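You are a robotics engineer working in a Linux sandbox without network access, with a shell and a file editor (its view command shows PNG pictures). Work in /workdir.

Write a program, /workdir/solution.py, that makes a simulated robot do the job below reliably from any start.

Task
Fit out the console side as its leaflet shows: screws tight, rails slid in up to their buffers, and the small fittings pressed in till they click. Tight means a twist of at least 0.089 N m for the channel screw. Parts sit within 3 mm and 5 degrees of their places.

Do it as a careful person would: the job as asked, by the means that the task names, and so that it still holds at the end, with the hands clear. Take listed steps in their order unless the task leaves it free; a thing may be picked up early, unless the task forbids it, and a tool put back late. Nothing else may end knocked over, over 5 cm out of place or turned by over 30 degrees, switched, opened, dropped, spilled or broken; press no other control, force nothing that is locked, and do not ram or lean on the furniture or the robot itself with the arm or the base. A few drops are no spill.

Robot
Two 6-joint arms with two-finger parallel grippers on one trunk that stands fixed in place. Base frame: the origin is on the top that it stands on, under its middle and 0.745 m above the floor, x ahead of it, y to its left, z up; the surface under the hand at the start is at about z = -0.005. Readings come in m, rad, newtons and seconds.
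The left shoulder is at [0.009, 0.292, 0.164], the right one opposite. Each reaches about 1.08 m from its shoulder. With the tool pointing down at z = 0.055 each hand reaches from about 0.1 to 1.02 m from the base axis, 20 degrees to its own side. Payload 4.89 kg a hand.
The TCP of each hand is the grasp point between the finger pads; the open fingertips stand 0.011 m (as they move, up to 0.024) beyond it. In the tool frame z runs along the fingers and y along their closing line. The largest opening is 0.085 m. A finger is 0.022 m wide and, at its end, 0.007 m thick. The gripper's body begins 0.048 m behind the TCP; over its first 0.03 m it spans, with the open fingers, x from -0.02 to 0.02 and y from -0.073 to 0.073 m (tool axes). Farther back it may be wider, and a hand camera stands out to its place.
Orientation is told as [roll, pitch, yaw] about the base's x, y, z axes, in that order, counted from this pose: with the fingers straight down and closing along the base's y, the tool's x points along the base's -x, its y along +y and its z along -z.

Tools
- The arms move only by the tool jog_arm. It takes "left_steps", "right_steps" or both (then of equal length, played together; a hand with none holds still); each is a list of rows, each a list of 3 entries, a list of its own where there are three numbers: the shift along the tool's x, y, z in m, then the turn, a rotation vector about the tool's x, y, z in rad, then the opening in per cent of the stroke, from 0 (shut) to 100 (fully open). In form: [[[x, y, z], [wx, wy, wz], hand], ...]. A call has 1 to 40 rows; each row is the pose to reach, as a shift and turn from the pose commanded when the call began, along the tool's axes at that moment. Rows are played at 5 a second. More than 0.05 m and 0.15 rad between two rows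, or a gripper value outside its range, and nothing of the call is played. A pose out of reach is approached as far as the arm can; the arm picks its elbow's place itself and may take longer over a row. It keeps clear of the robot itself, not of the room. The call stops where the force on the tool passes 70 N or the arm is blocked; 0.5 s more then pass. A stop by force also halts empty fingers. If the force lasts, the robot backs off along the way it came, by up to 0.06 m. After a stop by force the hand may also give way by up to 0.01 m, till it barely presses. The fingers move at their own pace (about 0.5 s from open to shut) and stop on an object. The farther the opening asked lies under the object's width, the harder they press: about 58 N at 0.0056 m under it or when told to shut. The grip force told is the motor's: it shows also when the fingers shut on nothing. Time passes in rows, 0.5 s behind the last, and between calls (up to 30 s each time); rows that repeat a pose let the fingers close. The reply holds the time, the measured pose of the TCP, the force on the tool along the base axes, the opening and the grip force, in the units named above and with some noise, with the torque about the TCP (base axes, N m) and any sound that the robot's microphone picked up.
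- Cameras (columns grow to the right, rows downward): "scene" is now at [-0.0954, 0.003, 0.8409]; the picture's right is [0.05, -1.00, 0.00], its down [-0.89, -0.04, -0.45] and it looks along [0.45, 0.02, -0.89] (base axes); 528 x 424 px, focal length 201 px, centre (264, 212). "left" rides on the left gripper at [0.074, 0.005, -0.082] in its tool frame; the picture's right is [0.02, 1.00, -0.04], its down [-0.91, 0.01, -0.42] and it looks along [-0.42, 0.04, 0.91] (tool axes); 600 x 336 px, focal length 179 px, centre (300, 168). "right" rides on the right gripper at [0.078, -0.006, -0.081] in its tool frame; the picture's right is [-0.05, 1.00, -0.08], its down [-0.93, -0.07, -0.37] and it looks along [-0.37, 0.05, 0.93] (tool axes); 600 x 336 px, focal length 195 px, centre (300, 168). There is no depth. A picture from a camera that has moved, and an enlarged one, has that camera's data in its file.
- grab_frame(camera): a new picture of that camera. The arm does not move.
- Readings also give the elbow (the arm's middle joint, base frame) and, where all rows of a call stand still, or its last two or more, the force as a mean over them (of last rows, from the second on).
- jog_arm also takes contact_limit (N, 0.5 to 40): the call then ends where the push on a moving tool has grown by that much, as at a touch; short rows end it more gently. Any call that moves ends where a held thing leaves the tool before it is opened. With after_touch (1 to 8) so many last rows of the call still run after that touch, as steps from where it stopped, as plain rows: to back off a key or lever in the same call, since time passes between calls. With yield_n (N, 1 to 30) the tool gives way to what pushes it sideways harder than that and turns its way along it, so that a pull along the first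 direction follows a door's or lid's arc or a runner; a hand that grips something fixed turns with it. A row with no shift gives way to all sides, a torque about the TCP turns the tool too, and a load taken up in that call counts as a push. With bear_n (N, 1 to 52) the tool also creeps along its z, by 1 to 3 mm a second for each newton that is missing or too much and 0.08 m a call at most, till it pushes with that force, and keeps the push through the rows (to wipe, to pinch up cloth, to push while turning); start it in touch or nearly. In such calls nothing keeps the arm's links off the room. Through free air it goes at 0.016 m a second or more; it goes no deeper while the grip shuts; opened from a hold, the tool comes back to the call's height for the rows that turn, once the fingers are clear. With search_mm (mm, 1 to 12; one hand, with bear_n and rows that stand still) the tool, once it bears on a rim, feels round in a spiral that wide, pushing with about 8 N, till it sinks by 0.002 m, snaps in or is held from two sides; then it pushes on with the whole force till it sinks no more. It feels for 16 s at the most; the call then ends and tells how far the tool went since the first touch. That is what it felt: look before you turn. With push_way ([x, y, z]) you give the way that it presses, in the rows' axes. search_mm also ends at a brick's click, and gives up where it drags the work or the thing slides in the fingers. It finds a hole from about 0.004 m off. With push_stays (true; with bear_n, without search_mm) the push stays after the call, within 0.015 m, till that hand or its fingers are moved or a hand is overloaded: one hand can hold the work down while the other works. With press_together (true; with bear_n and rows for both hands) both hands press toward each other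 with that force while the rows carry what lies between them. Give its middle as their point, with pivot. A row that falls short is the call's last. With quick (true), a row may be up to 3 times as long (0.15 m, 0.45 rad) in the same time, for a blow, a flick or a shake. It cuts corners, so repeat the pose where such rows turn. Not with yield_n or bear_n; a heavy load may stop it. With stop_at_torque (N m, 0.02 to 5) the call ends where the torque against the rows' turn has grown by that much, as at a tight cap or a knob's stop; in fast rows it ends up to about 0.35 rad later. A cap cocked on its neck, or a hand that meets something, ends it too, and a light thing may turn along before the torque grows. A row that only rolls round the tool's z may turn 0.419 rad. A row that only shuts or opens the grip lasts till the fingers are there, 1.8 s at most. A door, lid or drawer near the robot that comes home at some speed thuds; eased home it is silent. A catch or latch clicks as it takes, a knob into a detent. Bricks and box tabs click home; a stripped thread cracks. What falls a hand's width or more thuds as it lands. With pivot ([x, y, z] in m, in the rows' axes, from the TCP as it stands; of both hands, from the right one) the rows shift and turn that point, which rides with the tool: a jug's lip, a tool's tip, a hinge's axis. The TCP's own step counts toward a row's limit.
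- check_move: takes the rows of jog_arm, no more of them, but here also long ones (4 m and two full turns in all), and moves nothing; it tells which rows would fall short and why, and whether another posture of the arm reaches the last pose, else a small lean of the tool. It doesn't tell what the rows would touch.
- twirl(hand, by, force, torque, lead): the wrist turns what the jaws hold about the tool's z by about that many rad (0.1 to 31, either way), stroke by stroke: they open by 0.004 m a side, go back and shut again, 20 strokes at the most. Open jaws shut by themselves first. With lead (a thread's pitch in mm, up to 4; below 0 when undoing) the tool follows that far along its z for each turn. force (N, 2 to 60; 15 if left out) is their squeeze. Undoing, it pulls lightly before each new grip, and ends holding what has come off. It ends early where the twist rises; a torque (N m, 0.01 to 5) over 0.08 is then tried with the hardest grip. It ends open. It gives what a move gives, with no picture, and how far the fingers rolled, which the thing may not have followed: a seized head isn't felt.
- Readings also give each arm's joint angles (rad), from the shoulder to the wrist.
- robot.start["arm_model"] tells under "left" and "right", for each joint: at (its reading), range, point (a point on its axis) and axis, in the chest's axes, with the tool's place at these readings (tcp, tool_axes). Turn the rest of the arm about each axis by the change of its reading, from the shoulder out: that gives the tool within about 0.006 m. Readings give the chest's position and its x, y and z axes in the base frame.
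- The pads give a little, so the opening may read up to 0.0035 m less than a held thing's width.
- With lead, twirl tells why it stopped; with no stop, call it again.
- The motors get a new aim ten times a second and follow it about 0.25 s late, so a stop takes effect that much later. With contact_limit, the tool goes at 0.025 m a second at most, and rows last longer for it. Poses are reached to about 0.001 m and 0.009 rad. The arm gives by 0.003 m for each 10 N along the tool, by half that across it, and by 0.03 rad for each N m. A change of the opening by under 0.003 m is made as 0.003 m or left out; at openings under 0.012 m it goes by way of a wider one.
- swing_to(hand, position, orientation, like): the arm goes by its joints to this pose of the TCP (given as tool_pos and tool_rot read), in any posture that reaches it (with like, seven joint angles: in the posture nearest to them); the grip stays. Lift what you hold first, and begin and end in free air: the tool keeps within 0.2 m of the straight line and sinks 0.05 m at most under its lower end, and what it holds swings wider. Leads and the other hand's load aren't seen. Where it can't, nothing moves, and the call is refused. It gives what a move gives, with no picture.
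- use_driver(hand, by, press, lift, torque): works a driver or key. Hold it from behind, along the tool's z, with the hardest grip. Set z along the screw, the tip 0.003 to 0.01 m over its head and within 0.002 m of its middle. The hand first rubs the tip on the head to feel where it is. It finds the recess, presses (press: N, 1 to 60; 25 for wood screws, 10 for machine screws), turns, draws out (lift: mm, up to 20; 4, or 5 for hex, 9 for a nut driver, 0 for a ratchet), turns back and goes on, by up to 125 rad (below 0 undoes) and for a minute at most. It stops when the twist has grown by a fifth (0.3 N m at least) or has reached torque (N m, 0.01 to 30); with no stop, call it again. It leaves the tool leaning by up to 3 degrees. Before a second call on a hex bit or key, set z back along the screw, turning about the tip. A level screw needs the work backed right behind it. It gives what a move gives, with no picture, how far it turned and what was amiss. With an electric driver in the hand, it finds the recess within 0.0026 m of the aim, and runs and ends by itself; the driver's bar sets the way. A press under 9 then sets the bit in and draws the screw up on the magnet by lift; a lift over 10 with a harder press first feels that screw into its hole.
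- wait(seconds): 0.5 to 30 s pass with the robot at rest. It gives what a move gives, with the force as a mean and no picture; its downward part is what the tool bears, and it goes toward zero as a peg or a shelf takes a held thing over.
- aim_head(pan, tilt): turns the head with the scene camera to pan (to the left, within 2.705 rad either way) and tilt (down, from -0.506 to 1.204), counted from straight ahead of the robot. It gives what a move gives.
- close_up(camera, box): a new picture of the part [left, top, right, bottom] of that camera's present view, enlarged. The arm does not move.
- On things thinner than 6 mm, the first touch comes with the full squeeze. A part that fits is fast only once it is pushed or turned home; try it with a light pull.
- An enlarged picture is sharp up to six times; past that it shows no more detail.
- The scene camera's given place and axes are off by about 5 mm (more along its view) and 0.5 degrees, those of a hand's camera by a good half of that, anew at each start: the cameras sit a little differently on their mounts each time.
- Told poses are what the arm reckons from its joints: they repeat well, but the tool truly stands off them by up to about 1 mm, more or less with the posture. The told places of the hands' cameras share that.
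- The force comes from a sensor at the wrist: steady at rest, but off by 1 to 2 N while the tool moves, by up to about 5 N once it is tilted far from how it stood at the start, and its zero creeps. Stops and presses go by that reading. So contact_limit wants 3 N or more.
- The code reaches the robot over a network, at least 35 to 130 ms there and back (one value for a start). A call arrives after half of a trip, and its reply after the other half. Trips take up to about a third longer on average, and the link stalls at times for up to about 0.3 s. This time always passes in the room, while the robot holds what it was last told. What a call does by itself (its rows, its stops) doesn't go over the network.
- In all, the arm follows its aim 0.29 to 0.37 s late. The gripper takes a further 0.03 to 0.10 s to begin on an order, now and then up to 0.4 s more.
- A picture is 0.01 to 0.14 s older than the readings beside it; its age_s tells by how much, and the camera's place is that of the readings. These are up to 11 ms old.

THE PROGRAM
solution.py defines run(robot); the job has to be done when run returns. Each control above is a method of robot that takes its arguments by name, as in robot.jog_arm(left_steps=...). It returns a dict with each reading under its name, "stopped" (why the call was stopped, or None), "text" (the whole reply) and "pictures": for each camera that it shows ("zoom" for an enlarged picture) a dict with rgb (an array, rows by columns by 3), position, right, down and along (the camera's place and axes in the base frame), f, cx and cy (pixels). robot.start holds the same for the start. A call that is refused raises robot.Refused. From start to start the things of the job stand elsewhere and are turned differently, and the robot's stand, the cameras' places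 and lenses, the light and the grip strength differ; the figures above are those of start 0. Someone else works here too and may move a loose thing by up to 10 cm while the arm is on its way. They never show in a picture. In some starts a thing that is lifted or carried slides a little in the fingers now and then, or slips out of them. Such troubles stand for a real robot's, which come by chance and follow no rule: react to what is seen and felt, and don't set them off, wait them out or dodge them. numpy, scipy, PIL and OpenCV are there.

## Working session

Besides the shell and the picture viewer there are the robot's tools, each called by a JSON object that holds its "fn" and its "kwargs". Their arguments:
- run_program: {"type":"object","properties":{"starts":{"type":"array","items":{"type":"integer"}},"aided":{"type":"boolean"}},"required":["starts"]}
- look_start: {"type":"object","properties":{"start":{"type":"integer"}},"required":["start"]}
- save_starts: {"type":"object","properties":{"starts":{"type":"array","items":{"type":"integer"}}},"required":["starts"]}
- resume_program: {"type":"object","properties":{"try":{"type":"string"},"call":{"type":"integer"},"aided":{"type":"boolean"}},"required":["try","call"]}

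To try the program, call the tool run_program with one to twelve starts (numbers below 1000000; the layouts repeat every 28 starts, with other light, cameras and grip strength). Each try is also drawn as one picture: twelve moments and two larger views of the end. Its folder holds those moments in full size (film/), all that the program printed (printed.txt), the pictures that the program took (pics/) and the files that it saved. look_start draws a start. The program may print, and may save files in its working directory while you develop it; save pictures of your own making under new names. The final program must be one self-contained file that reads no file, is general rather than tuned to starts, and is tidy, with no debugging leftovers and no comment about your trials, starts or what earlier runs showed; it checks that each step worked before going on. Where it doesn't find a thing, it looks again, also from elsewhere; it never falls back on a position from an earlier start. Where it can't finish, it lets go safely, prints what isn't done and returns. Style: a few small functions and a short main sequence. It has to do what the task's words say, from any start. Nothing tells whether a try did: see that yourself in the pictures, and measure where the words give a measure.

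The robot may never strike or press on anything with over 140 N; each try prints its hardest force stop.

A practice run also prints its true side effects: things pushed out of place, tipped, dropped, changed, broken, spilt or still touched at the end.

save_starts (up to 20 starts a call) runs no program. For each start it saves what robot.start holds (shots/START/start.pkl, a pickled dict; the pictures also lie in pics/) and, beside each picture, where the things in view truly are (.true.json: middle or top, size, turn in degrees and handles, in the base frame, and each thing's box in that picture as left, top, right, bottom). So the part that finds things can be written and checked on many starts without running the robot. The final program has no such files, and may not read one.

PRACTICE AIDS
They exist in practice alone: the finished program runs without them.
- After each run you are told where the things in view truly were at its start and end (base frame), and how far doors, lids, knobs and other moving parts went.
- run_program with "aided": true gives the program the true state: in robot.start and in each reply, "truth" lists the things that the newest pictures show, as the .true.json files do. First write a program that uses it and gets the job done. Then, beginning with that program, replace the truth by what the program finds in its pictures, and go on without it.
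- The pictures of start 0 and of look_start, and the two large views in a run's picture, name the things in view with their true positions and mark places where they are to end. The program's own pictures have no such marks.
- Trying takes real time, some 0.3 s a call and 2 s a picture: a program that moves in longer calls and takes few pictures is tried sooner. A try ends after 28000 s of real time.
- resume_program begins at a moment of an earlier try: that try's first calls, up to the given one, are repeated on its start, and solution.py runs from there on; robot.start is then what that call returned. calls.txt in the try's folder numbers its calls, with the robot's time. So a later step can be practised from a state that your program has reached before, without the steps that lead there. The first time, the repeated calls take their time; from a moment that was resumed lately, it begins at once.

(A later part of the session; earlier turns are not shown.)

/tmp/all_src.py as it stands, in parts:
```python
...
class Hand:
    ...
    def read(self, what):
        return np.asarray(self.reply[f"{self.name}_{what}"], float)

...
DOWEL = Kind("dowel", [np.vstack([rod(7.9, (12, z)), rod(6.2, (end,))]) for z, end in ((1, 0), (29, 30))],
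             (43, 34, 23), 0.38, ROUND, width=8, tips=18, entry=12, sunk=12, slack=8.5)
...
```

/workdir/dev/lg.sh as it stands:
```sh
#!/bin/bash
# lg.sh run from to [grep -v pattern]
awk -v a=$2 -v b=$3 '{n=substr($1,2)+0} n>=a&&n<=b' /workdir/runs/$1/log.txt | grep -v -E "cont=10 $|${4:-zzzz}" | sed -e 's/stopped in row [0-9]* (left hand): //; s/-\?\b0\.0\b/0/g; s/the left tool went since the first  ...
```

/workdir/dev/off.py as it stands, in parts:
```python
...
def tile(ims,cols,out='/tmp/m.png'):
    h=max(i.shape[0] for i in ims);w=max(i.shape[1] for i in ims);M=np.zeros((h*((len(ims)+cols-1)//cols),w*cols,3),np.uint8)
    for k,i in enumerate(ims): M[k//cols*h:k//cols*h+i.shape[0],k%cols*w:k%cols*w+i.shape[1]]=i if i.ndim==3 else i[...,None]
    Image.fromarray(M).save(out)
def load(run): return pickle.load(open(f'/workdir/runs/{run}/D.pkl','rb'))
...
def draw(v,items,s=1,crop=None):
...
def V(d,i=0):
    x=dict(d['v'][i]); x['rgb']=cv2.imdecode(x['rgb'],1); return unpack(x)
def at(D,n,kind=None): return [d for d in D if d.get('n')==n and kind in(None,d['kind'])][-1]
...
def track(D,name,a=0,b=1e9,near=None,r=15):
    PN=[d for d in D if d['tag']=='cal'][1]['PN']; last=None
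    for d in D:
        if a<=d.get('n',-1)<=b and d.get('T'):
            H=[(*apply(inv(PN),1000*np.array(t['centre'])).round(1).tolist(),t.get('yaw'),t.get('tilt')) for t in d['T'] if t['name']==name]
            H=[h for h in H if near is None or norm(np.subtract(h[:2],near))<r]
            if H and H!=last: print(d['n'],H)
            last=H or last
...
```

{"fn": "run_program", "kwargs": {"starts": [145,118,124,84,85,86,87,91,92,93,94,95], "aided": true}}

```text
start 145: the program ran to its end; ended at 1787 s after 1137 calls; force stops 0; side effects: none; picture: runs/060_start145/film.png
truly, at the start (base frame, m): runner channel middle [0.234, 0.343, 0.009], turned -95.0 degrees; runner rail middle [0.427, 0.362, 0.018], turned -87.0 degrees; runner channel middle [0.344, 0.316, 0.009], turned -95.0 degrees; runner rail middle [0.492, 0.3, 0.018], turned -96.0 degrees; runner buffer middle [0.266, -0.221, 0.023], turned -87.0 degrees; release catch middle [0.304, -0.266, 0.017], turned -98.0 degrees; panel clip middle [0.252, -0.32, 0.017], turned -8.0 degrees; runner buffer middle [0.257, -0.273, 0.023], turned -88.0 degrees; release catch middle [0.291, -0.356, 0.017], turned -98.0 degrees; panel clip middle [0.243, -0.384, 0.017], turned -8.0 degrees; cross screwdriver middle [0.448, -0.322, 0.097], turned -109.0 degrees; electric cross screwdriver middle [0.42, -0.401, 0.155], turned -109.0 degrees; way bar (green end pushed in: it drives in; red: o middle [0.415, -0.4, 0.105], slid to 0.005 (shut -0.005, open 0.005); console side leaflet middle [0.608, 0.065, 0.129], turned -94.0 degrees; tool block middle [0.435, -0.361, 0.031], turned -109.0 degrees; console side middle [0.323, 0.004, 0.029], turned -98.0 degrees
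truly, at the end (base frame, m): runner channel middle [0.37, 0.018, 0.042], turned -98.0 degrees; runner rail middle [0.371, 0.027, 0.054], turned -98.0 degrees; runner channel middle [0.281, 0.031, 0.042], turned -98.0 degrees; runner rail middle [0.281, 0.04, 0.054], turned -98.0 degrees; runner buffer middle [0.265, -0.081, 0.051], turned -98.0 degrees; release catch middle [0.288, 0.09, 0.058], turned -98.0 degrees; panel clip middle [0.259, -0.119, 0.043], turned 82.0 degrees; runner buffer middle [0.354, -0.094, 0.051], turned -98.0 degrees; release catch middle [0.378, 0.077, 0.058], turned -98.0 degrees; panel clip middle [0.348, -0.132, 0.043], turned 82.0 degrees; fluted dowel middle [0.444, 0.098, 0.041], turned -84.0 degrees; fluted dowel middle [0.428, -0.011, 0.04], turned -88.0 degrees; fluted dowel middle [0.412, -0.12, 0.041], turned -83.0 degrees; console side leaflet middle [0.608, 0.065, 0.129], turned -94.0 degrees; console side middle [0.322, 0.004, 0.029], turned -98.0 degrees; cross screwdriver middle [0.448, -0.322, 0.097], turned -109.0 degrees
truly, parts that move: way bar (green end pushed in: it drives in; red: o slides from -5 (shut) to 5 (open) mm: 5 at the start, 5 to 5 on the way, 5 at the end; electric cross screwdriver shaft turns from 0 (shut) to 360 (open) degrees: 0.1 at the start, -7812.4 to 0.1 on the way, -7812.4 at the end
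#88 not taken channel w55.1 True
#357 STOP stopped in row 4 (left hand): the held thing left the tool; the commanded pose is now the measured one
#357 TROUBLE the left arm was stopped in row 4 (left hand): the held thing left the tool; the commanded pose is n
#841 not taken dowel w85.3 False
#913 not taken dowel w85.3 False
#932 not taken dowel w18.0 False
#951 not taken dowel w18.0 False
The console side is fitted out.
calls 1137 cpu 205 real 2236

start 118: the program ran to its end; ended at 1293 s after 832 calls; force stops 0; side effects: none; picture: runs/060_start118/film.png
truly, at the start (base frame, m): runner channel middle [0.221, 0.362, 0.005], turned -98.0 degrees; runner rail middle [0.393, 0.359, 0.014], turned -89.0 degrees; runner channel middle [0.318, 0.347, 0.005], turned -97.0 degrees; runner rail middle [0.466, 0.355, 0.014], turned -89.0 degrees; runner buffer middle [0.315, -0.191, 0.019], turned -89.0 degrees; release catch middle [0.327, -0.242, 0.013], turned -94.0 degrees; panel clip middle [0.279, -0.3, 0.013], turned -4.0 degrees; runner buffer middle [0.276, -0.214, 0.019], turned -105.0 degrees; release catch middle [0.322, -0.332, 0.013], turned -94.0 degrees; panel clip middle [0.275, -0.364, 0.013], turned -4.0 degrees; channel screw middle [0.237, -0.207, 0.01], turned -94.0 degrees; channel screw middle [0.234, -0.257, 0.01], turned -94.0 degrees; channel screw middle [0.231, -0.307, 0.01], turned -94.0 degrees; channel screw middle [0.228, -0.356, 0.01], turned -94.0 degrees; fluted dowel middle [0.196, -0.179, 0.011], turned -94.0 degrees; fluted dowel middle [0.193, -0.219, 0.011], turned -94.0 degrees
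truly, at the end (base frame, m): runner channel middle [0.37, 0.046, 0.038], turned -94.0 degrees; runner rail middle [0.28, 0.061, 0.049], turned -94.0 degrees; runner channel middle [0.28, 0.052, 0.038], turned -94.0 degrees; runner rail middle [0.37, 0.056, 0.049], turned -94.0 degrees; runner buffer middle [0.273, -0.06, 0.047], turned -93.0 degrees; release catch middle [0.283, 0.111, 0.054], turned -94.0 degrees; panel clip middle [0.27, -0.099, 0.039], turned 87.0 degrees; runner buffer middle [0.363, -0.066, 0.047], turned -93.0 degrees; release catch middle [0.373, 0.106, 0.054], turned -94.0 degrees; panel clip middle [0.36, -0.105, 0.039], turned 86.0 degrees; fluted dowel middle [0.437, 0.131, 0.036], turned -94.0 degrees; fluted dowel middle [0.43, 0.021, 0.037], turned -95.0 degrees; fluted dowel middle [0.423, -0.088, 0.037], turned -94.0 degrees; console side leaflet middle [0.592, 0.106, 0.125], turned -97.0 degrees; console side middle [0.324, 0.028, 0.025], turned -94.0 degrees; cross screwdriver middle [0.514, -0.191, 0.093], turned -88.0 degrees
truly, parts that move: way bar (green end pushed in: it drives in; red: o slides from -5 (shut) to 5 (open) mm: 5 at the start, 5 to 5 on the way, 5 at the end; electric cross screwdriver shaft turns from 0 (shut) to 360 (open) degrees: 0.1 at the start, 0.1 to 0.1 on the way, 0.1 at the end
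The console side is fitted out.
calls 832 cpu 96 real 1798

start 124: the program ran to its end; ended at 1278 s after 844 calls; force stops 0; side effects: none; picture: runs/060_start124/film.png
truly, at the start (base frame, m): runner channel middle [0.061, 0.21, 0.004], turned -83.0 degrees; runner rail middle [0.224, 0.241, 0.013], turned -79.0 degrees; runner channel middle [0.14, 0.232, 0.004], turned -84.0 degrees; runner rail middle [0.294, 0.264, 0.013], turned -79.0 degrees; runner buffer middle [0.286, -0.294, 0.018], turned -71.0 degrees; release catch middle [0.326, -0.349, 0.012], turned -77.0 degrees; panel clip middle [0.297, -0.417, 0.012], turned 13.0 degrees; runner buffer middle [0.277, -0.335, 0.018], turned -88.0 degrees; release catch middle [0.346, -0.436, 0.012], turned -77.0 degrees; panel clip middle [0.311, -0.48, 0.012], turned 13.0 degrees; channel screw middle [0.23, -0.34, 0.009], turned -77.0 degrees; channel screw middle [0.241, -0.389, 0.009], turned -77.0 degrees; channel screw middle [0.252, -0.438, 0.009], turned -77.0 degrees; channel screw middle [0.263, -0.486, 0.009], turned -77.0 degrees; fluted dowel middle [0.209, -0.442, 0.01], turned -77.0 degrees; fluted dowel middle [0.218, -0.481, 0.01], turned -77.0 degrees
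truly, at the end (base frame, m): runner channel middle [0.285, -0.06, 0.037], turned -77.0 degrees; runner rail middle [0.283, -0.051, 0.048], turned -77.0 degrees; runner channel middle [0.197, -0.08, 0.037], turned -77.0 degrees; runner rail middle [0.196, -0.071, 0.048], turned -77.0 degrees; runner buffer middle [0.223, -0.19, 0.046], turned -77.0 degrees; release catch middle [0.184, -0.022, 0.053], turned -77.0 degrees; panel clip middle [0.231, -0.228, 0.038], turned 103.0 degrees; runner buffer middle [0.31, -0.17, 0.046], turned -77.0 degrees; release catch middle [0.271, -0.002, 0.053], turned -77.0 degrees; panel clip middle [0.319, -0.208, 0.038], turned 103.0 degrees; channel screw middle [0.181, -0.011, 0.031], turned -119.0 degrees; fluted dowel middle [0.325, 0.041, 0.035], turned -80.0 degrees; fluted dowel middle [0.35, -0.066, 0.036], turned -82.0 degrees; console side leaflet middle [0.489, 0.087, 0.124], turned -74.0 degrees; console side middle [0.246, -0.09, 0.024], turned -77.0 degrees; cross screwdriver middle [0.503, -0.322, 0.092], turned -109.0 degrees
truly, parts that move: way bar (green end pushed in: it drives in; red: o slides from -5 (shut) to 5 (open) mm: 5 at the start, 5 to 5 on the way, 5 at the end; electric cross screwdriver shaft turns from 0 (shut) to 360 (open) degrees: 0.1 at the start, -7548.9 to 0.1 on the way, -7548.9 at the end
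The console side is fitted out.
calls 844 cpu 102 real 1865

start 84: the program ran to its end; ended at 1271 s after 838 calls; force stops 0; side effects: none; picture: runs/060_start84/film.png
truly, at the start (base frame, m): runner channel middle [0.22, 0.39, 0.007], turned -83.0 degrees; runner rail middle [0.395, 0.377, 0.017], turned -75.0 degrees; runner channel middle [0.287, 0.389, 0.007], turned -85.0 degrees; runner rail middle [0.462, 0.373, 0.017], turned -77.0 degrees; runner buffer middle [0.293, -0.17, 0.021], turned -91.0 degrees; release catch middle [0.336, -0.221, 0.016], turned -91.0 degrees; panel clip middle [0.291, -0.28, 0.016], turned -1.0 degrees; runner buffer middle [0.292, -0.21, 0.021], turned -90.0 degrees; release catch middle [0.334, -0.311, 0.016], turned -91.0 degrees; panel clip middle [0.289, -0.345, 0.016], turned -1.0 degrees; fluted dowel middle [0.202, -0.163, 0.014], turned -91.0 degrees; fluted dowel middle [0.201, -0.203, 0.014], turned -91.0 degrees; fluted dowel middle [0.2, -0.243, 0.014], turned -91.0 degrees; fluted dowel middle [0.2, -0.283, 0.014], turned -91.0 degrees; fluted dowel middle [0.199, -0.323, 0.014], turned -91.0 degrees; fluted dowel middle [0.198, -0.363, 0.014], turned -91.0 degrees
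truly, at the end (base frame, m): runner channel middle [0.367, 0.07, 0.04], turned -91.0 degrees; runner rail middle [0.277, 0.081, 0.052], turned -91.0 degrees; runner channel middle [0.277, 0.071, 0.04], turned -91.0 degrees; runner rail middle [0.367, 0.079, 0.052], turned -91.0 degrees; runner buffer middle [0.275, -0.042, 0.05], turned -91.0 degrees; release catch middle [0.278, 0.131, 0.056], turned -92.0 degrees; panel clip middle [0.274, -0.08, 0.042], turned 89.0 degrees; runner buffer middle [0.365, -0.043, 0.05], turned -91.0 degrees; release catch middle [0.368, 0.129, 0.056], turned -91.0 degrees; panel clip middle [0.364, -0.082, 0.042], turned 89.0 degrees; fluted dowel middle [0.431, 0.157, 0.039], turned -93.0 degrees; fluted dowel middle [0.429, 0.047, 0.039], turned -92.0 degrees; fluted dowel middle [0.426, -0.063, 0.039], turned -91.0 degrees; console side leaflet middle [0.601, 0.111, 0.127], turned -99.0 degrees; console side middle [0.322, 0.049, 0.028], turned -91.0 degrees; cross screwdriver middle [0.5, -0.194, 0.096], turned -121.0 degrees
truly, parts that move: way bar (green end pushed in: it drives in; red: o slides from -5 (shut) to 5 (open) mm: 5 at the start, 5 to 5 on the way, 5 at the end; electric cross screwdriver shaft turns from 0 (shut) to 360 (open) degrees: 0.1 at the start, -7521.4 to 0.1 on the way, -7521.4 at the end
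#368 not taken buffer w36.1 False
The console side is fitted out.
calls 838 cpu 95 real 1792

start 85: the program ran to its end; ended at 1313 s after 859 calls; force stops 0; side effects: none; picture: runs/060_start85/film.png
truly, at the start (base frame, m): runner channel middle [0.182, 0.4, 0.003], turned -87.0 degrees; runner rail middle [0.348, 0.404, 0.012], turned -98.0 degrees; runner channel middle [0.274, 0.405, 0.003], turned -94.0 degrees; runner rail middle [0.426, 0.404, 0.012], turned -85.0 degrees; runner buffer middle [0.281, -0.175, 0.017], turned -84.0 degrees; release catch middle [0.321, -0.199, 0.011], turned -91.0 degrees; panel clip middle [0.276, -0.258, 0.011], turned -1.0 degrees; runner buffer middle [0.267, -0.215, 0.017], turned -86.0 degrees; release catch middle [0.319, -0.289, 0.011], turned -91.0 degrees; panel clip middle [0.274, -0.323, 0.011], turned -1.0 degrees; electric cross screwdriver middle [0.509, -0.27, 0.149], turned -129.0 degrees; way bar (green end pushed in: it drives in; red: o middle [0.505, -0.267, 0.099], slid to 0.005 (shut -0.005, open 0.005); cross screwdriver middle [0.562, -0.205, 0.091], turned -129.0 degrees; electric cross screwdriver shaft middle [0.51, -0.27, 0.046], turned to 0.1 degrees (shut 0.0, open 360.0); console side leaflet middle [0.582, 0.242, 0.123], turned -87.0 degrees; tool block middle [0.537, -0.237, 0.025], turned -129.0 degrees
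truly, at the end (base frame, m): runner channel middle [0.351, 0.092, 0.036], turned -91.0 degrees; runner rail middle [0.262, 0.102, 0.048], turned -91.0 degrees; runner channel middle [0.262, 0.093, 0.036], turned -91.0 degrees; runner rail middle [0.351, 0.101, 0.048], turned -91.0 degrees; runner buffer middle [0.259, -0.02, 0.046], turned -91.0 degrees; release catch middle [0.263, 0.152, 0.052], turned -91.0 degrees; panel clip middle [0.258, -0.058, 0.038], turned 89.0 degrees; runner buffer middle [0.349, -0.021, 0.046], turned -91.0 degrees; release catch middle [0.352, 0.151, 0.052], turned -91.0 degrees; panel clip middle [0.348, -0.06, 0.038], turned 89.0 degrees; fluted dowel middle [0.415, 0.18, 0.035], turned -92.0 degrees; fluted dowel middle [0.413, 0.07, 0.035], turned -91.0 degrees; fluted dowel middle [0.411, -0.04, 0.035], turned -92.0 degrees; console side leaflet middle [0.582, 0.242, 0.123], turned -87.0 degrees; console side middle [0.306, 0.072, 0.023], turned -91.0 degrees; cross screwdriver middle [0.562, -0.205, 0.091], turned -129.0 degrees
truly, parts that move: way bar (green end pushed in: it drives in; red: o slides from -5 (shut) to 5 (open) mm: 5 at the start, 5 to 5 on the way, 5 at the end; electric cross screwdriver shaft turns from 0 (shut) to 360 (open) degrees: 0.1 at the start, 0.1 to 0.1 on the way, 0.1 at the end
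The console side is fitted out.
calls 859 cpu 96 real 1868

start 86: the program ran to its end; ended at 1381 s after 857 calls; force stops 0; side effects: none; picture: runs/060_start86/film.png
truly, at the start (base frame, m): runner channel middle [0.213, 0.383, 0.004], turned -90.0 degrees; runner rail middle [0.359, 0.39, 0.014], turned -90.0 degrees; runner channel middle [0.277, 0.39, 0.004], turned -92.0 degrees; runner rail middle [0.432, 0.368, 0.014], turned -86.0 degrees; runner buffer middle [0.315, -0.165, 0.018], turned -72.0 degrees; release catch middle [0.335, -0.216, 0.013], turned -90.0 degrees; panel clip middle [0.291, -0.277, 0.013], turned 0.0 degrees; runner buffer middle [0.295, -0.206, 0.018], turned -89.0 degrees; release catch middle [0.336, -0.306, 0.013], turned -90.0 degrees; panel clip middle [0.292, -0.342, 0.013], turned 0.0 degrees; channel screw middle [0.243, -0.187, 0.01], turned -90.0 degrees; channel screw middle [0.243, -0.237, 0.01], turned -90.0 degrees; channel screw middle [0.243, -0.287, 0.01], turned -90.0 degrees; channel screw middle [0.244, -0.337, 0.01], turned -90.0 degrees; electric cross screwdriver middle [0.428, -0.286, 0.151], turned -82.0 degrees; way bar (green end pushed in: it drives in; red: o middle [0.423, -0.286, 0.1], slid to 0.005 (shut -0.005, open 0.005)
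truly, at the end (base frame, m): runner channel middle [0.358, 0.075, 0.037], turned -90.0 degrees; runner rail middle [0.358, 0.084, 0.049], turned -90.0 degrees; runner channel middle [0.268, 0.074, 0.037], turned -90.0 degrees; runner rail middle [0.268, 0.084, 0.049], turned -90.0 degrees; runner buffer middle [0.269, -0.039, 0.047], turned -91.0 degrees; release catch middle [0.358, 0.134, 0.053], turned -90.0 degrees; panel clip middle [0.269, -0.078, 0.039], turned 90.0 degrees; runner buffer middle [0.359, -0.038, 0.047], turned -89.0 degrees; release catch middle [0.267, 0.134, 0.053], turned -90.0 degrees; panel clip middle [0.359, -0.077, 0.039], turned 89.0 degrees; fluted dowel middle [0.42, 0.164, 0.036], turned -88.0 degrees; fluted dowel middle [0.42, 0.054, 0.036], turned -88.0 degrees; fluted dowel middle [0.421, -0.056, 0.036], turned -90.0 degrees; console side leaflet middle [0.571, 0.22, 0.124], turned -90.0 degrees; console side middle [0.313, 0.054, 0.025], turned -90.0 degrees; cross screwdriver middle [0.417, -0.202, 0.093], turned -82.0 degrees
truly, parts that move: way bar (green end pushed in: it drives in; red: o slides from -5 (shut) to 5 (open) mm: 5 at the start, 5 to 5 on the way, 5 at the end; electric cross screwdriver shaft turns from 0 (shut) to 360 (open) degrees: 0.1 at the start, 0.1 to 0.1 on the way, 0.1 at the end
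The console side is fitted out.
calls 857 cpu 96 real 1948

start 87: the program ran to its end; ended at 1292 s after 803 calls; force stops 0; side effects: none; picture: runs/060_start87/film.png
truly, at the start (base frame, m): runner channel middle [0.189, 0.327, 0.008], turned -95.0 degrees; runner rail middle [0.343, 0.335, 0.017], turned -87.0 degrees; runner channel middle [0.279, 0.323, 0.008], turned -88.0 degrees; runner rail middle [0.453, 0.368, 0.017], turned -102.0 degrees; runner buffer middle [0.296, -0.221, 0.022], turned -101.0 degrees; release catch middle [0.359, -0.269, 0.016], turned -87.0 degrees; panel clip middle [0.318, -0.331, 0.016], turned 3.0 degrees; runner buffer middle [0.317, -0.261, 0.022], turned -99.0 degrees; release catch middle [0.364, -0.359, 0.016], turned -87.0 degrees; panel clip middle [0.322, -0.396, 0.016], turned 3.0 degrees; channel screw middle [0.265, -0.244, 0.013], turned -87.0 degrees; channel screw middle [0.271, -0.344, 0.013], turned -87.0 degrees; channel screw middle [0.274, -0.394, 0.013], turned -87.0 degrees; fluted dowel middle [0.221, -0.221, 0.014], turned -87.0 degrees; fluted dowel middle [0.223, -0.261, 0.014], turned -87.0 degrees; fluted dowel middle [0.225, -0.301, 0.014], turned -87.0 degrees
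truly, at the end (base frame, m): runner channel middle [0.368, 0.023, 0.041], turned -87.0 degrees; runner rail middle [0.277, 0.028, 0.052], turned -87.0 degrees; runner channel middle [0.278, 0.019, 0.041], turned -87.0 degrees; runner rail middle [0.367, 0.032, 0.052], turned -87.0 degrees; runner buffer middle [0.284, -0.094, 0.05], turned -87.0 degrees; release catch middle [0.274, 0.078, 0.057], turned -86.0 degrees; panel clip middle [0.286, -0.133, 0.042], turned 93.0 degrees; runner buffer middle [0.374, -0.089, 0.05], turned -87.0 degrees; release catch middle [0.364, 0.082, 0.057], turned -87.0 degrees; panel clip middle [0.376, -0.128, 0.042], turned 93.0 degrees; channel screw middle [0.274, 0.088, 0.035], turned -139.0 degrees; fluted dowel middle [0.425, 0.116, 0.04], turned -85.0 degrees; fluted dowel middle [0.431, 0.006, 0.04], turned -85.0 degrees; fluted dowel middle [0.437, -0.104, 0.039], turned -83.0 degrees; console side middle [0.324, 0.0, 0.028], turned -87.0 degrees; console side leaflet middle [0.633, 0.114, 0.128], turned -87.0 degrees
truly, parts that move: way bar (green end pushed in: it drives in; red: o slides from -5 (shut) to 5 (open) mm: 5 at the start, 5 to 5 on the way, 5 at the end; electric cross screwdriver shaft turns from 0 (shut) to 360 (open) degrees: 0.1 at the start, -7542.6 to 0.1 on the way, -7542.6 at the end
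The console side is fitted out.
calls 803 cpu 95 real 1794

start 91: the program ran to its end; ended at 1378 s after 848 calls; force stops 0; side effects: none; picture: runs/060_start91/film.png
truly, at the start (base frame, m): runner channel middle [0.131, 0.214, 0.007], turned -76.0 degrees; runner rail middle [0.311, 0.271, 0.016], turned -68.0 degrees; runner channel middle [0.222, 0.248, 0.007], turned -73.0 degrees; runner rail middle [0.376, 0.282, 0.016], turned -75.0 degrees; runner buffer middle [0.372, -0.319, 0.021], turned -75.0 degrees; release catch middle [0.423, -0.326, 0.015], turned -76.0 degrees; panel clip middle [0.395, -0.395, 0.015], turned 14.0 degrees; runner buffer middle [0.376, -0.352, 0.021], turned -74.0 degrees; release catch middle [0.445, -0.413, 0.015], turned -76.0 degrees; panel clip middle [0.411, -0.458, 0.015], turned 14.0 degrees; channel screw middle [0.351, -0.416, 0.012], turned -76.0 degrees; channel screw middle [0.363, -0.465, 0.012], turned -76.0 degrees; fluted dowel middle [0.278, -0.305, 0.013], turned -76.0 degrees; fluted dowel middle [0.288, -0.344, 0.013], turned -76.0 degrees; fluted dowel middle [0.298, -0.383, 0.013], turned -76.0 degrees; console side leaflet middle [0.602, 0.106, 0.127], turned -71.0 degrees
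truly, at the end (base frame, m): runner channel middle [0.376, -0.037, 0.04], turned -76.0 degrees; runner rail middle [0.286, -0.051, 0.052], turned -76.0 degrees; runner channel middle [0.289, -0.059, 0.04], turned -76.0 degrees; runner rail middle [0.374, -0.028, 0.052], turned -76.0 degrees; runner buffer middle [0.316, -0.169, 0.049], turned -76.0 degrees; release catch middle [0.274, -0.002, 0.056], turned -76.0 degrees; panel clip middle [0.325, -0.207, 0.041], turned 104.0 degrees; runner buffer middle [0.403, -0.147, 0.049], turned -76.0 degrees; release catch middle [0.361, 0.02, 0.056], turned -76.0 degrees; panel clip middle [0.413, -0.185, 0.041], turned 105.0 degrees; channel screw middle [0.271, 0.009, 0.035], turned -117.0 degrees; channel screw middle [0.299, -0.103, 0.035], turned -119.0 degrees; fluted dowel middle [0.414, 0.064, 0.039], turned -78.0 degrees; fluted dowel middle [0.441, -0.043, 0.039], turned -75.0 degrees; console side middle [0.337, -0.069, 0.027], turned -76.0 degrees; console side leaflet middle [0.602, 0.106, 0.127], turned -71.0 degrees
truly, parts that move: electric cross screwdriver shaft turns from 0 (shut) to 360 (open) degrees: 0.1 at the start, -7580.2 to 0.1 on the way, -7580.2 at the end; way bar (green end pushed in: it drives in; red: o slides from -5 (shut) to 5 (open) mm: 5 at the start, 5 to 5 on the way, 5 at the end
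#395 STOP heard: thud | stopped in row 7 (left hand): the held thing left the tool; the commanded pose is now the measured one
#395 TROUBLE the left arm was stopped in row 7 (left hand): the held thing left the tool; the commanded pose is n
The console side is fitted out.
calls 848 cpu 125 real 1985

start 92: the program ran to its end; ended at 1324 s after 810 calls; force stops 0; side effects: none; picture: runs/060_start92/film.png
truly, at the start (base frame, m): runner channel middle [0.2, 0.369, 0.009], turned -86.0 degrees; runner rail middle [0.366, 0.391, 0.018], turned -86.0 degrees; runner channel middle [0.29, 0.381, 0.009], turned -84.0 degrees; runner rail middle [0.462, 0.416, 0.018], turned -90.0 degrees; runner buffer middle [0.368, -0.18, 0.023], turned -68.0 degrees; release catch middle [0.404, -0.216, 0.017], turned -84.0 degrees; panel clip middle [0.366, -0.28, 0.017], turned 6.0 degrees; runner buffer middle [0.367, -0.231, 0.023], turned -97.0 degrees; release catch middle [0.413, -0.305, 0.017], turned -84.0 degrees; panel clip middle [0.373, -0.345, 0.017], turned 6.0 degrees; channel screw middle [0.309, -0.196, 0.014], turned -84.0 degrees; channel screw middle [0.314, -0.245, 0.014], turned -84.0 degrees; channel screw middle [0.32, -0.295, 0.014], turned -84.0 degrees; channel screw middle [0.325, -0.345, 0.014], turned -84.0 degrees; fluted dowel middle [0.263, -0.175, 0.015], turned -84.0 degrees; fluted dowel middle [0.268, -0.215, 0.015], turned -84.0 degrees
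truly, at the end (base frame, m): runner channel middle [0.397, 0.076, 0.042], turned -84.0 degrees; runner rail middle [0.306, 0.076, 0.054], turned -84.0 degrees; runner channel middle [0.307, 0.067, 0.042], turned -84.0 degrees; runner rail middle [0.396, 0.085, 0.054], turned -84.0 degrees; runner buffer middle [0.319, -0.046, 0.051], turned -83.0 degrees; release catch middle [0.301, 0.126, 0.058], turned -84.0 degrees; panel clip middle [0.324, -0.084, 0.043], turned 96.0 degrees; runner buffer middle [0.409, -0.036, 0.051], turned -84.0 degrees; release catch middle [0.39, 0.135, 0.058], turned -84.0 degrees; panel clip middle [0.413, -0.075, 0.043], turned 96.0 degrees; channel screw middle [0.3, 0.136, 0.037], turned -133.0 degrees; channel screw middle [0.312, 0.022, 0.037], turned -134.0 degrees; fluted dowel middle [0.449, 0.171, 0.04], turned -82.0 degrees; fluted dowel middle [0.461, 0.062, 0.041], turned -82.0 degrees; console side middle [0.354, 0.051, 0.029], turned -84.0 degrees; console side leaflet middle [0.641, 0.224, 0.129], turned -82.0 degrees
truly, parts that move: way bar (green end pushed in: it drives in; red: o slides from -5 (shut) to 5 (open) mm: 5 at the start, 5 to 5 on the way, 5 at the end; electric cross screwdriver shaft turns from 0 (shut) to 360 (open) degrees: 0.1 at the start, -7547.1 to 0.1 on the way, -7547.1 at the end
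The console side is fitted out.
calls 810 cpu 97 real 1840

start 93: the program ran to its end; ended at 1285 s after 827 calls; force stops 0; side effects: none; picture: runs/060_start93/film.png
truly, at the start (base frame, m): runner channel middle [0.241, 0.362, 0.008], turned -86.0 degrees; runner rail middle [0.397, 0.344, 0.018], turned -91.0 degrees; runner channel middle [0.319, 0.356, 0.008], turned -93.0 degrees; runner rail middle [0.482, 0.33, 0.018], turned -109.0 degrees; runner buffer middle [0.269, -0.195, 0.022], turned -102.0 degrees; release catch middle [0.307, -0.25, 0.017], turned -97.0 degrees; panel clip middle [0.257, -0.304, 0.017], turned -7.0 degrees; runner buffer middle [0.271, -0.237, 0.022], turned -123.0 degrees; release catch middle [0.297, -0.339, 0.017], turned -97.0 degrees; panel clip middle [0.249, -0.369, 0.017], turned -7.0 degrees; channel screw middle [0.22, -0.209, 0.014], turned -97.0 degrees; channel screw middle [0.214, -0.259, 0.014], turned -97.0 degrees; channel screw middle [0.208, -0.308, 0.014], turned -97.0 degrees; electric cross screwdriver middle [0.501, -0.309, 0.155], turned -69.0 degrees; cross screwdriver middle [0.472, -0.23, 0.097], turned -69.0 degrees; way bar (green end pushed in: it drives in; red: o middle [0.496, -0.31, 0.104], slid to 0.005 (shut -0.005, open 0.005)
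truly, at the end (base frame, m): runner channel middle [0.366, 0.037, 0.041], turned -97.0 degrees; runner rail middle [0.277, 0.056, 0.053], turned -97.0 degrees; runner channel middle [0.276, 0.047, 0.041], turned -97.0 degrees; runner rail middle [0.367, 0.045, 0.053], turned -97.0 degrees; runner buffer middle [0.263, -0.065, 0.051], turned -98.0 degrees; release catch middle [0.283, 0.106, 0.057], turned -97.0 degrees; panel clip middle [0.259, -0.104, 0.043], turned 83.0 degrees; runner buffer middle [0.352, -0.076, 0.051], turned -97.0 degrees; release catch middle [0.373, 0.095, 0.057], turned -96.0 degrees; panel clip middle [0.348, -0.114, 0.043], turned 83.0 degrees; channel screw middle [0.285, 0.117, 0.036], turned -159.0 degrees; fluted dowel middle [0.438, 0.118, 0.04], turned -98.0 degrees; fluted dowel middle [0.425, 0.008, 0.04], turned -98.0 degrees; fluted dowel middle [0.412, -0.101, 0.04], turned -98.0 degrees; console side leaflet middle [0.614, 0.11, 0.128], turned -95.0 degrees; console side middle [0.319, 0.021, 0.029], turned -97.0 degrees
truly, parts that move: way bar (green end pushed in: it drives in; red: o slides from -5 (shut) to 5 (open) mm: 5 at the start, 5 to 5 on the way, 5 at the end; electric cross screwdriver shaft turns from 0 (shut) to 360 (open) degrees: 0.1 at the start, -7532.5 to 0.1 on the way, -7532.5 at the end
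The console side is fitted out.
calls 827 cpu 95 real 1826

start 94: the program ran to its end; ended at 1355 s after 880 calls; force stops 0; side effects: none; picture: runs/060_start94/film.png
truly, at the start (base frame, m): runner channel middle [0.223, 0.373, 0.012], turned -102.0 degrees; runner rail middle [0.395, 0.355, 0.021], turned -90.0 degrees; runner channel middle [0.328, 0.355, 0.012], turned -95.0 degrees; runner rail middle [0.503, 0.328, 0.017], turned -95.0 degrees; runner buffer middle [0.286, -0.196, 0.025], turned -95.0 degrees; release catch middle [0.312, -0.239, 0.02], turned -96.0 degrees; panel clip middle [0.262, -0.295, 0.02], turned -6.0 degrees; runner buffer middle [0.267, -0.246, 0.025], turned -90.0 degrees; release catch middle [0.303, -0.329, 0.02], turned -96.0 degrees; panel clip middle [0.256, -0.359, 0.02], turned -6.0 degrees; channel screw middle [0.223, -0.2, 0.017], turned -96.0 degrees; channel screw middle [0.218, -0.25, 0.017], turned -96.0 degrees; channel screw middle [0.214, -0.3, 0.017], turned -96.0 degrees; electric cross screwdriver middle [0.453, -0.353, 0.158], turned -117.0 degrees; way bar (green end pushed in: it drives in; red: o middle [0.449, -0.351, 0.107], slid to 0.005 (shut -0.005, open 0.005); cross screwdriver middle [0.493, -0.279, 0.1], turned -117.0 degrees
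truly, at the end (base frame, m): runner channel middle [0.365, 0.048, 0.045], turned -96.0 degrees; runner rail middle [0.276, 0.066, 0.056], turned -96.0 degrees; runner channel middle [0.276, 0.057, 0.045], turned -96.0 degrees; runner rail middle [0.366, 0.057, 0.056], turned -96.0 degrees; runner buffer middle [0.264, -0.055, 0.054], turned -95.0 degrees; release catch middle [0.281, 0.116, 0.06], turned -96.0 degrees; panel clip middle [0.261, -0.094, 0.046], turned 84.0 degrees; runner buffer middle [0.354, -0.064, 0.054], turned -96.0 degrees; release catch middle [0.372, 0.107, 0.06], turned -96.0 degrees; panel clip middle [0.35, -0.103, 0.046], turned 85.0 degrees; fluted dowel middle [0.436, 0.131, 0.043], turned -98.0 degrees; fluted dowel middle [0.425, 0.021, 0.043], turned -96.0 degrees; fluted dowel middle [0.414, -0.088, 0.043], turned -99.0 degrees; console side leaflet middle [0.623, 0.132, 0.131], turned -98.0 degrees; console side middle [0.318, 0.032, 0.032], turned -96.0 degrees; cross screwdriver middle [0.493, -0.279, 0.1], turned -118.0 degrees
truly, parts that move: way bar (green end pushed in: it drives in; red: o slides from -5 (shut) to 5 (open) mm: 5 at the start, 5 to 5 on the way, 5 at the end; electric cross screwdriver shaft turns from 0 (shut) to 360 (open) degrees: -1858.8 at the start, -7530.3 to -1858.8 on the way, -7530.3 at the end
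#95 STOP stopped in row 8 (left hand): the held thing left the tool; the commanded pose is now the measured one
#95 TROUBLE the left arm was stopped in row 8 (left hand): the held thing left the tool; the commanded pose is n
#471 not taken rail w48.0 True
The console side is fitted out.
calls 880 cpu 135 real 1996

start 95: the program ran to its end; ended at 1447 s after 935 calls; force stops 0; side effects: none; picture: runs/060_start95/film.png
truly, at the start (base frame, m): runner channel middle [0.18, 0.397, 0.01], turned -97.0 degrees; runner rail middle [0.35, 0.41, 0.019], turned -79.0 degrees; runner channel middle [0.272, 0.41, 0.01], turned -84.0 degrees; runner rail middle [0.442, 0.391, 0.019], turned -97.0 degrees; runner buffer middle [0.296, -0.137, 0.023], turned -99.0 degrees; release catch middle [0.32, -0.197, 0.018], turned -90.0 degrees; panel clip middle [0.276, -0.256, 0.018], turned 0.0 degrees; runner buffer middle [0.278, -0.182, 0.023], turned -98.0 degrees; release catch middle [0.319, -0.287, 0.018], turned -90.0 degrees; panel clip middle [0.275, -0.321, 0.018], turned 0.0 degrees; electric cross screwdriver middle [0.52, -0.229, 0.156], turned -106.0 degrees; way bar (green end pushed in: it drives in; red: o middle [0.516, -0.227, 0.105], slid to 0.005 (shut -0.005, open 0.005); cross screwdriver middle [0.544, -0.148, 0.098], turned -106.0 degrees; electric cross screwdriver shaft middle [0.521, -0.228, 0.052], turned to 0.1 degrees (shut 0.0, open 360.0); console side leaflet middle [0.59, 0.162, 0.13], turned -84.0 degrees; tool block middle [0.533, -0.188, 0.032], turned -106.0 degrees
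truly, at the end (base frame, m): runner channel middle [0.346, 0.095, 0.043], turned -90.0 degrees; runner rail middle [0.346, 0.104, 0.054], turned -91.0 degrees; runner channel middle [0.257, 0.095, 0.043], turned -90.0 degrees; runner rail middle [0.256, 0.105, 0.054], turned -90.0 degrees; runner buffer middle [0.256, -0.018, 0.052], turned -91.0 degrees; release catch middle [0.257, 0.155, 0.059], turned -91.0 degrees; panel clip middle [0.255, -0.057, 0.044], turned 90.0 degrees; runner buffer middle [0.346, -0.018, 0.052], turned -90.0 degrees; release catch middle [0.347, 0.154, 0.059], turned -91.0 degrees; panel clip middle [0.345, -0.057, 0.044], turned 90.0 degrees; channel screw middle [0.257, 0.165, 0.037], turned -134.0 degrees; fluted dowel middle [0.409, 0.183, 0.041], turned -91.0 degrees; fluted dowel middle [0.408, 0.073, 0.041], turned -91.0 degrees; fluted dowel middle [0.407, -0.037, 0.041], turned -91.0 degrees; console side leaflet middle [0.59, 0.162, 0.13], turned -84.0 degrees; console side middle [0.301, 0.074, 0.03], turned -90.0 degrees
truly, parts that move: way bar (green end pushed in: it drives in; red: o slides from -5 (shut) to 5 (open) mm: 5 at the start, 5 to 5 on the way, 5 at the end; electric cross screwdriver shaft turns from 0 (shut) to 360 (open) degrees: 0.1 at the start, -1926.1 to 0.1 on the way, -1926.1 at the end
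#203 TROUBLE the screw is not in its place
#444 not taken buffer w36.1 False
#836 STOP stopped in row 5 (left hand): the held thing left the tool; the commanded pose is now the measured one
#836 TROUBLE the left arm was stopped in row 5 (left hand): the held thing left the tool; the commanded pose is n
The console side is fitted out.
calls 935 cpu 129 real 2008
```

```bash
cd /workdir; python3 dev/endst.py $(ls runs | grep ^060) | cut -c1-150; W=230 dev/lg.sh 060_start145 820 1010 'height' | cut -c1-230 | head -48; echo; W=170 dev/lg.sh 060_start95 180 240 'height' | head -20
```

```text
118 cha 0.6 t0|scr z0.0 t0|buf 1.1 t0|rai x0.1,-1.1 t0|cat 2.0 t0|cli 0.9 t0|dow z-1.0,0.0,0.0,0.0,-1.0 t1
124 cha 0.6 t0|scr z0.0 t0|buf 0.7 t0|rai x0.2,0.3 t0|cat 1.0 t0|cli 0.7 t0|dow z-1.0,0.0,-1.0 t1
145 cha 0.8 t0|scr z-9.0 t0|buf 0.7 t0|rai x0.1,0.4 t0|cat 0.9 t0|cli 0.5 t0|dow z0.0,-1.0,0.0,-1.0,-1.0 t1
84 cha 1.1 t0|scr z-1.0 t0|buf 0.9 t0|rai x-1.2,-0.8 t0|cat 1.4 t0|cli 1.4 t0|dow z-1.0,-1.0,-1.0,-1.0,-1.0 t1
85 cha 1.0 t0|scr z0.0 t0|buf 1.3 t0|rai x0.8,0.2 t0|cat 1.1 t0|cli 1.2 t0|dow z0.0,0.0,0.0,0.0,0.0 t0
86 cha 1.2 t0|scr z-1.0 t0|buf 1.4 t0|rai x-0.0,0.0 t0|cat 1.1 t0|cli 1.4 t0|dow z-1.0,-1.0,-1.0,-1.0,0.0 t1
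87 cha 0.5 t0|scr z0.0 t0|buf 0.6 t0|rai x-0.4,0.3 t0|cat 1.1 t0|cli 0.5 t0|dow z0.0,0.0,-1.0,-1.0,0.0 t1
91 cha 0.9 t0|scr z0.0 t0|buf 0.4 t0|rai x0.2,-0.8 t0|cat 0.8 t0|cli 0.7 t0|dow z0.0,0.0,0.0 t1
92 cha 0.8 t0|scr z0.0 t0|buf 0.8 t0|rai x0.1,0.6 t0|cat 0.7 t0|cli 1.1 t0|dow z-1.0,0.0,-1.0 t1
93 cha 1.2 t0|scr z-1.0 t0|buf 0.5 t0|rai x0.4,0.3 t0|cat 1.2 t0|cli 0.8 t0|dow z-1.0,-1.0,-1.0,-1.0,-1.0 t1
94 cha 0.8 t0|scr z-10.0 t0|buf 0.9 t0|rai x0.6,0.1 t0|cat 1.0 t0|cli 1.5 t0|dow z-1.0,-1.0,-1.0,-1.0,-1.0 t2
95 cha 1.0 t0|scr z-10.0 t0|buf 0.0 t0|rai x-1.0,0.0 t0|cat 1.5 t0|cli 1.0 t0|dow z-1.0,-1.0,-1.0,0.0,-1.0 t1
#820 jog l [0.3 -106.6 45.9] F [0 -0 1] w0.0 cont=6 touch
#821 jog l [0.2 -106.6 45.7] F [1 -0 10] w0.0 bear=10 
#822 jog l [0.3 -106.5 45.4] F [-0 -0 20] w0.0 bear=20 
#823 jog l [0 -106.5 41.0] F [0 -1 29] w0.0 bear=30 heard: snap
#824 jog l [0.3 -106.2 40.8] F [1 0 45] w0.0 bear=45 
#826 PART dowel
#832 PLAN dowel at [414 -115 -38 0 113] tool [406 -97 2 38 113] c1046 w8 goal [110 -107 -12 0 105] tool [105 -88 28 38 105]
#835 spot dowel 0.92 [0.4 -0.2 0 0 0 0] true[-0.4 -0.1 0.2]t0
#837 spot dowel 0.95 [-0.2 0.1 0 0 0 0] true[-0.2 -0.2 0.2]t0
#841 !! not taken dowel w85.3 False
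#848 find dowel 0.66[418 -118] 0.39[276 15]
#848 find dowel 0.64[418 -118] 0.37[276 15] 0.33[348 15]
#857 CHANGES 0.9[-128 169 -16] 0.9[-109 105 12] 0.8[-230 228 -30]
#863 find dowel 0.60[417 -118] 0.48[214 -116] 0.40[362 -120] 0.36[260 19] 0.31[252 -119]
#863 find dowel 0.63[417 -118] 0.40[260 19] 0.40[367 19] 0.39[214 -119] 0.33[362 -120] 0.32[279 19]
#872 CHANGES 0.9[-108 105 12] 0.9[-257 222 -37] 0.7[109 105 12]
#881 LOCATE dowel 0.31 [-109 96 25 115 100] true[14.4 -5.6 4.7]t0
#891 LOCATE dowel 0.37 [-235 210 -19 131 -177] 
#897 find dowel 0.68[414 -116] 0.39[261 12] 0.34[407 22]
#897 find dowel 0.71[414 -116] 0.36[407 22] 0.34[261 12] 0.31[417 21]
#904 PLAN dowel at [414 -116 -38 0 120] tool [404 -99 2 38 120] c1346 w8 goal [110 -107 -12 0 120] tool [100 -90 28 38 120]
#907 spot dowel 0.63 [1.7 -0.9 0 0 0 0] true[-2.0 -0.5 0.2]t12
#909 spot dowel 0.82 [0.2 -0.3 0 0 0 0] true[-2.2 -0.2 0.2]t12
#913 !! not taken dowel w85.3 False
#920 find dowel 0.68[418 -118] 0.39[347 15] 0.37[389 -27]
#920 find dowel 0.66[417 -118] 0.45[214 -115] 0.43[334 -114] 0.42[254 -115] 0.41[347 15]
#923 PLAN dowel at [214 -115 -38 0 15] tool [214 -115 4 0 15] c0 w8 goal [110 -107 -12 0 15] tool [110 -107 30 0 15]
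#926 spot dowel 0.68 [-1.3 -0.7 0 0 0 0] 
#928 spot dowel 0.48 [0.2 0.2 0 0 0 0] 
#932 !! not taken dowel w18.0 False
#939 find dowel 0.68[418 -118] 0.34[348 15]
#939 find dowel 0.67[418 -118] 0.44[334 -115] 0.43[254 -115] 0.38[348 15]
#942 PLAN dowel at [334 -115 -38 0 15] tool [334 -115 4 0 15] c0 w8 goal [110 -107 -12 0 15] tool [110 -107 30 0 15]
#945 spot dowel 0.64 [-1.0 -0.7 0 0 0 0] 
#947 spot dowel 0.51 [0.1 -0.1 0 0 0 0] 
#951 !! not taken dowel w18.0 False
#952 jog l [333.0 -115.3 38.7] F [-0 0 -1] w18.0 left hand out of reach, approached as far as the arm can: row 2 (row 2: the arm would meet the other arm; short by 0.006 m and 0 rad)
#982 find dowel 0.69[417 -118] 0.37[276 14]
#982 find dowel 0.67[417 -118]
#991 CHANGES 0.9[-108 105 12] 0.7[109 104 12] 0.7[-87 146 -28]
#997 find dowel 0.58[417 -118] 0.40[214 -116] 0.37[362 -120] 0.31[253 -117]
#997 find dowel 0.60[417 -118] 0.40[366 20] 0.36[258 19] 0.33[362 -120]
#1002 PLAN dowel at [362 -120 -38 0 -45] tool [359 -117 5 10 135] c15 w8 goal [110 -107 -12 0 -45] tool [107 -104 31 10 135]
#1005 spot dowel 0.27 [6.2 0.2 0 0 0 0] true[28.6 40.4 0.2]t12
#1007 spot dowel 0.31 [7.5 6.8 0 0 0 0] true[27.4 33.8 0.2]t12

#181 spot screw 1.38 [0.4 -0.1 0 0 0 0] true[0.1 -1.3 0.2]t0
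#183 spot screw 1.81 [-0.1 -0.3 0 0 0 0] true[0.1 -1.0 0.2]t0
#191 check_load screw 0.65 [0 0.3 0.9 0 0 0] true[0.4 -0.8 -0.1]t2
#193 jog l [-90.7 -45.6 -1.6] F [-0 1 -0] w8.7 cont=5 touch
#194 jog l [-91.8 -46.3 -1.9] F [0 -0 -0] w8.7 bear=10 sear=3 went: [-0.0015, 0.0016, 0.0001] | it sank and bears again, or is held from two sides
#197 inspect screw 0.25 [0 0 -0.5 0 0 0] true[-1.2 -2.5 -0.3]t0
#200 inspect screw 0.41 [0 0 -0.6 0 0 0] true[-1.2 -2.5 -0.1]t0
#203 inspect screw 0.30 [0 0 -0.8 0 0 0] true[-1.2 -2.5 0]t0
#203 !! TROUBLE the screw is not in its place
#214 CHANGES 2.4[-91 -46 12] 0.7[96 -59 19] 0.5[-192 290 -23]
#223 LOCATE screw 0.59 [-92 -47 2 2 89] true[-0.4 0.4 -2.5]t0
#226 PLAN screw at [-92 -47 2 2 80] tool [-92 -48 36 2 80] c6 w9 goal [-91 -45 0 0 90] tool [-91 -45 34 0 90]
#229 spot screw 0.79 [-0.9 0.2 0 0 0 0] true[0.4 0.2 -3.0]t0
#231 spot screw 0.94 [-0.3 0.2 0 0 0 0] true[0.7 -0.1 -3.1]t0
#239 check_load screw 0.72 [0 0.1 -0.1 0 0 0] true[2.0 0.2 -2.5]t2
```

```bash
cd /workdir && grep -E "^#(83[2-9]|84[0-2]|90[4-9]|91[0-3]) " runs/060_start145/log.txt | cut -c1-260; W=200 dev/lg.sh 060_start145 1008 1137 'height|find|CHANGES' | grep -E -A8 "PLAN dowel at .41" | cut -c1-200| tail -12; echo; grep FOLLOW runs/060_start95/log.txt | cut -c1-80; W=170 dev/lg.sh 060_start95 240 290 'height' | head -14;  W=170 dev/lg.sh 060_start95 100 170 'height|spot' | tail -8
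```

```text
#832 PLAN dowel at [414 -115 -38 0 113] tool [406 -97 2 38 113] c1046 w8 goal [110 -107 -12 0 105] tool [105 -88 28 38 105]
#835   spot dowel 0.92 [0.4 -0.2 0.0 0.0 0.0 -0.0] true[-0.4 -0.1 0.2]t0
#836    jog l [402.1 -87.0 16.3] F [1 1 -0] w85.3 cont=10 
#837   spot dowel 0.95 [-0.2 0.1 0.0 0.0 0.0 0.0] true[-0.2 -0.2 0.2]t0
#838    jog l [405.8 -96.4 2.8] F [1 0 -0] w85.3 cont=10 
#841 !! not taken dowel w85.3 False
#904 PLAN dowel at [414 -116 -38 0 120] tool [404 -99 2 38 120] c1346 w8 goal [110 -107 -12 0 120] tool [100 -90 28 38 120]
#907   spot dowel 0.63 [1.7 -0.9 0.0 0.0 0.0 0.0] true[-2.0 -0.5 0.2]t12
#908    jog l [398.8 -87.8 15.7] F [1 -0 -0] w85.3 cont=10 
#909   spot dowel 0.82 [0.2 -0.3 0.0 0.0 0.0 -0.0] true[-2.2 -0.2 0.2]t12
#910    jog l [404.0 -96.6 2.9] F [0 0 -1] w85.3 cont=10 
#913 !! not taken dowel w85.3 False
#1095 PLAN dowel at [414 -116 -38 0 120] tool [404 -99 2 38 120] c1646 w8 goal [110 -107 -12 0 120] tool [100 -90 28 38 120]
#1098 spot dowel 0.66 [1.6 -0.9 0 0 0 0] true[-2.0 -0.3 0.2]t12
#1100 spot dowel 0.90 [0 0 0 0 0 0] true[-2.0 -0.3 0.2]t12
#1111 check_load dowel 1.00 [0 0 0 0 0 0] true[-0.1 0.4 4.0]t1
#1113 jog l [109.5 -107.8 -5.1] F [1 2 -1] w7.6 cont=5 touch
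#1114 jog l [109.1 -107.8 -9.4] F [0 4 9] w7.6 bear=10 
#1115 jog l [109.0 -107.8 -10.9] F [-3 3 21] w7.6 bear=20 
#1121 jog l [109.9 -107.4 46.7] F [-0 0 0] w0.0 cont=6 touch
#1122 jog l [109.7 -107.4 46.4] F [-2 -0 10] w0.0 bear=10 

#80 FOLLOW [302.3 73.7 -90.4] true [-0.3 -0.3]
#175 FOLLOW [302.9 73.5 -90.4] true [0.5 -0.9]
#329 FOLLOW [301.6 74.1 -90.4] true [0.1 -0.6]
#406 FOLLOW [302.0 74.0 -90.4] true [0.1 -1.0]
#483 FOLLOW [301.9 74.0 -90.4] true [0.0 -0.9]
#555 FOLLOW [301.6 73.1 -90.4] true [0.1 -0.6]
#616 FOLLOW [301.5 73.2 -90.4] true [0.2 -0.5]
#690 FOLLOW [301.4 73.2 -90.5] true [0.3 -0.4]
#241 jog l [-90.7 -45.0 5.4] F [-0 0 1] w8.7 cont=5 touch
#242 jog l [-91.9 -48.8 2.2] F [1 -1 1] w8.7 bear=10 sear=3 went: [-0.0038, 0.0012, -0.0032] | it sank and bears again, or is held from two sides
#243 jog l [-91.6 -48.0 2.3] F [-6 2 5] w8.7 bear=4 
#246 inspect screw 0.43 [0 0 -1.8 0 0 0] true[-1.5 0.2 1.0]t0
#250 inspect screw 0.49 [0 0 -1.6 0 0 0] true[-1.5 0.1 0.8]t0
#253 inspect screw 0.53 [0 0.4 -1.3 0 0 0] true[-1.5 -0.2 0.5]t0
#253 PART screw
#256 PLAN screw at [289 -72 -32 0 15] tool [289 -72 2 0 15] c0 w9 goal [24 -45 0 0 0] tool [24 -45 34 0 0]
#259 spot screw 1.36 [0.5 -0.2 0 0 0 0] true[-0.1 -0.8 0.2]t0
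#261 spot screw 1.71 [-0.3 0.5 0 0 0 0] true[0.1 -1.3 0.2]t0
#269 check_load screw 0.67 [0 0.2 0.2 0 0 0] true[0.3 -0.2 0.5]t1
#271 jog l [23.4 -45.7 -0.7] F [-0 1 0] w8.7 cont=5 touch
#272 jog l [23.9 -46.4 -1.1] F [-1 -2 -1] w8.7 bear=10 sear=3 went: [-0.0005, -0.0005, -0.0004] | it sank and bears again, or is held from two sides
#275 inspect screw 0.72 [0 -1.0 0.2 0 0 0] true[-0.2 -0.7 -0.9]t0
#114 check_load channel 0.95 [0.1 0.1 -0.6 0 -0.4 -0.1] true[1.1 -0.5 0.1 0.4]t1
#116 jog l [-21.6 -45.1 5.3] F [-1 1 0] w44.9 cont=5 touch
#123 inspect channel 1.18 [0.5 0.8 -0.5 0 -0.2 0] true[0.5 -1.3 1.0 0.4]t0
#123 PART channel
#143 PLAN channel at [-323 -124 -33 0 -7] tool [-228 -135 -8 30 -7] c55 w45 goal [-21 45 0 0 -0] tool [75 45 25 30 -0]
#156 check_load channel 1.15 [0 0.4 -0.6 0 0.1 0] true[0.9 -0.8 0.3 -0.3]t1
#158 jog l [-20.5 45.4 2.6] F [-0 2 2] w44.9 cont=5 
#165 inspect channel 1.37 [0 0.5 -0.1 0 -0.1 -0.2] true[0.4 -1.0 0.6 -0.4]t0
```

```bash
cd /workdir && cat > /tmp/a.py <<'E'
exec(open('/workdir/dev/off.py').read())
D=load('060_start145'); ims=[draw(V(at(D,n,'dowel')),[(DOWEL,at(D,n,'dowel')['P'])],s=.7) for n in(835,837,909)]
tile(ims,3)
track(load('060_start95'),'console side',0,420)
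E
python3 /tmp/a.py
```

```text
70 [(-0.1, -0.2, -8.8, -90.0, 0)]
123 [(0.9, -0.2, -8.8, -90.0, 0)]
197 [(-0.1, -1.2, -8.8, -90.0, 0)]
246 [(-0.1, -0.2, -8.8, -90.0, 0)]
275 [(0.9, -1.2, -8.8, -90.0, 0)]
319 [(-0.1, -1.2, -8.8, -90.0, 0)]
```

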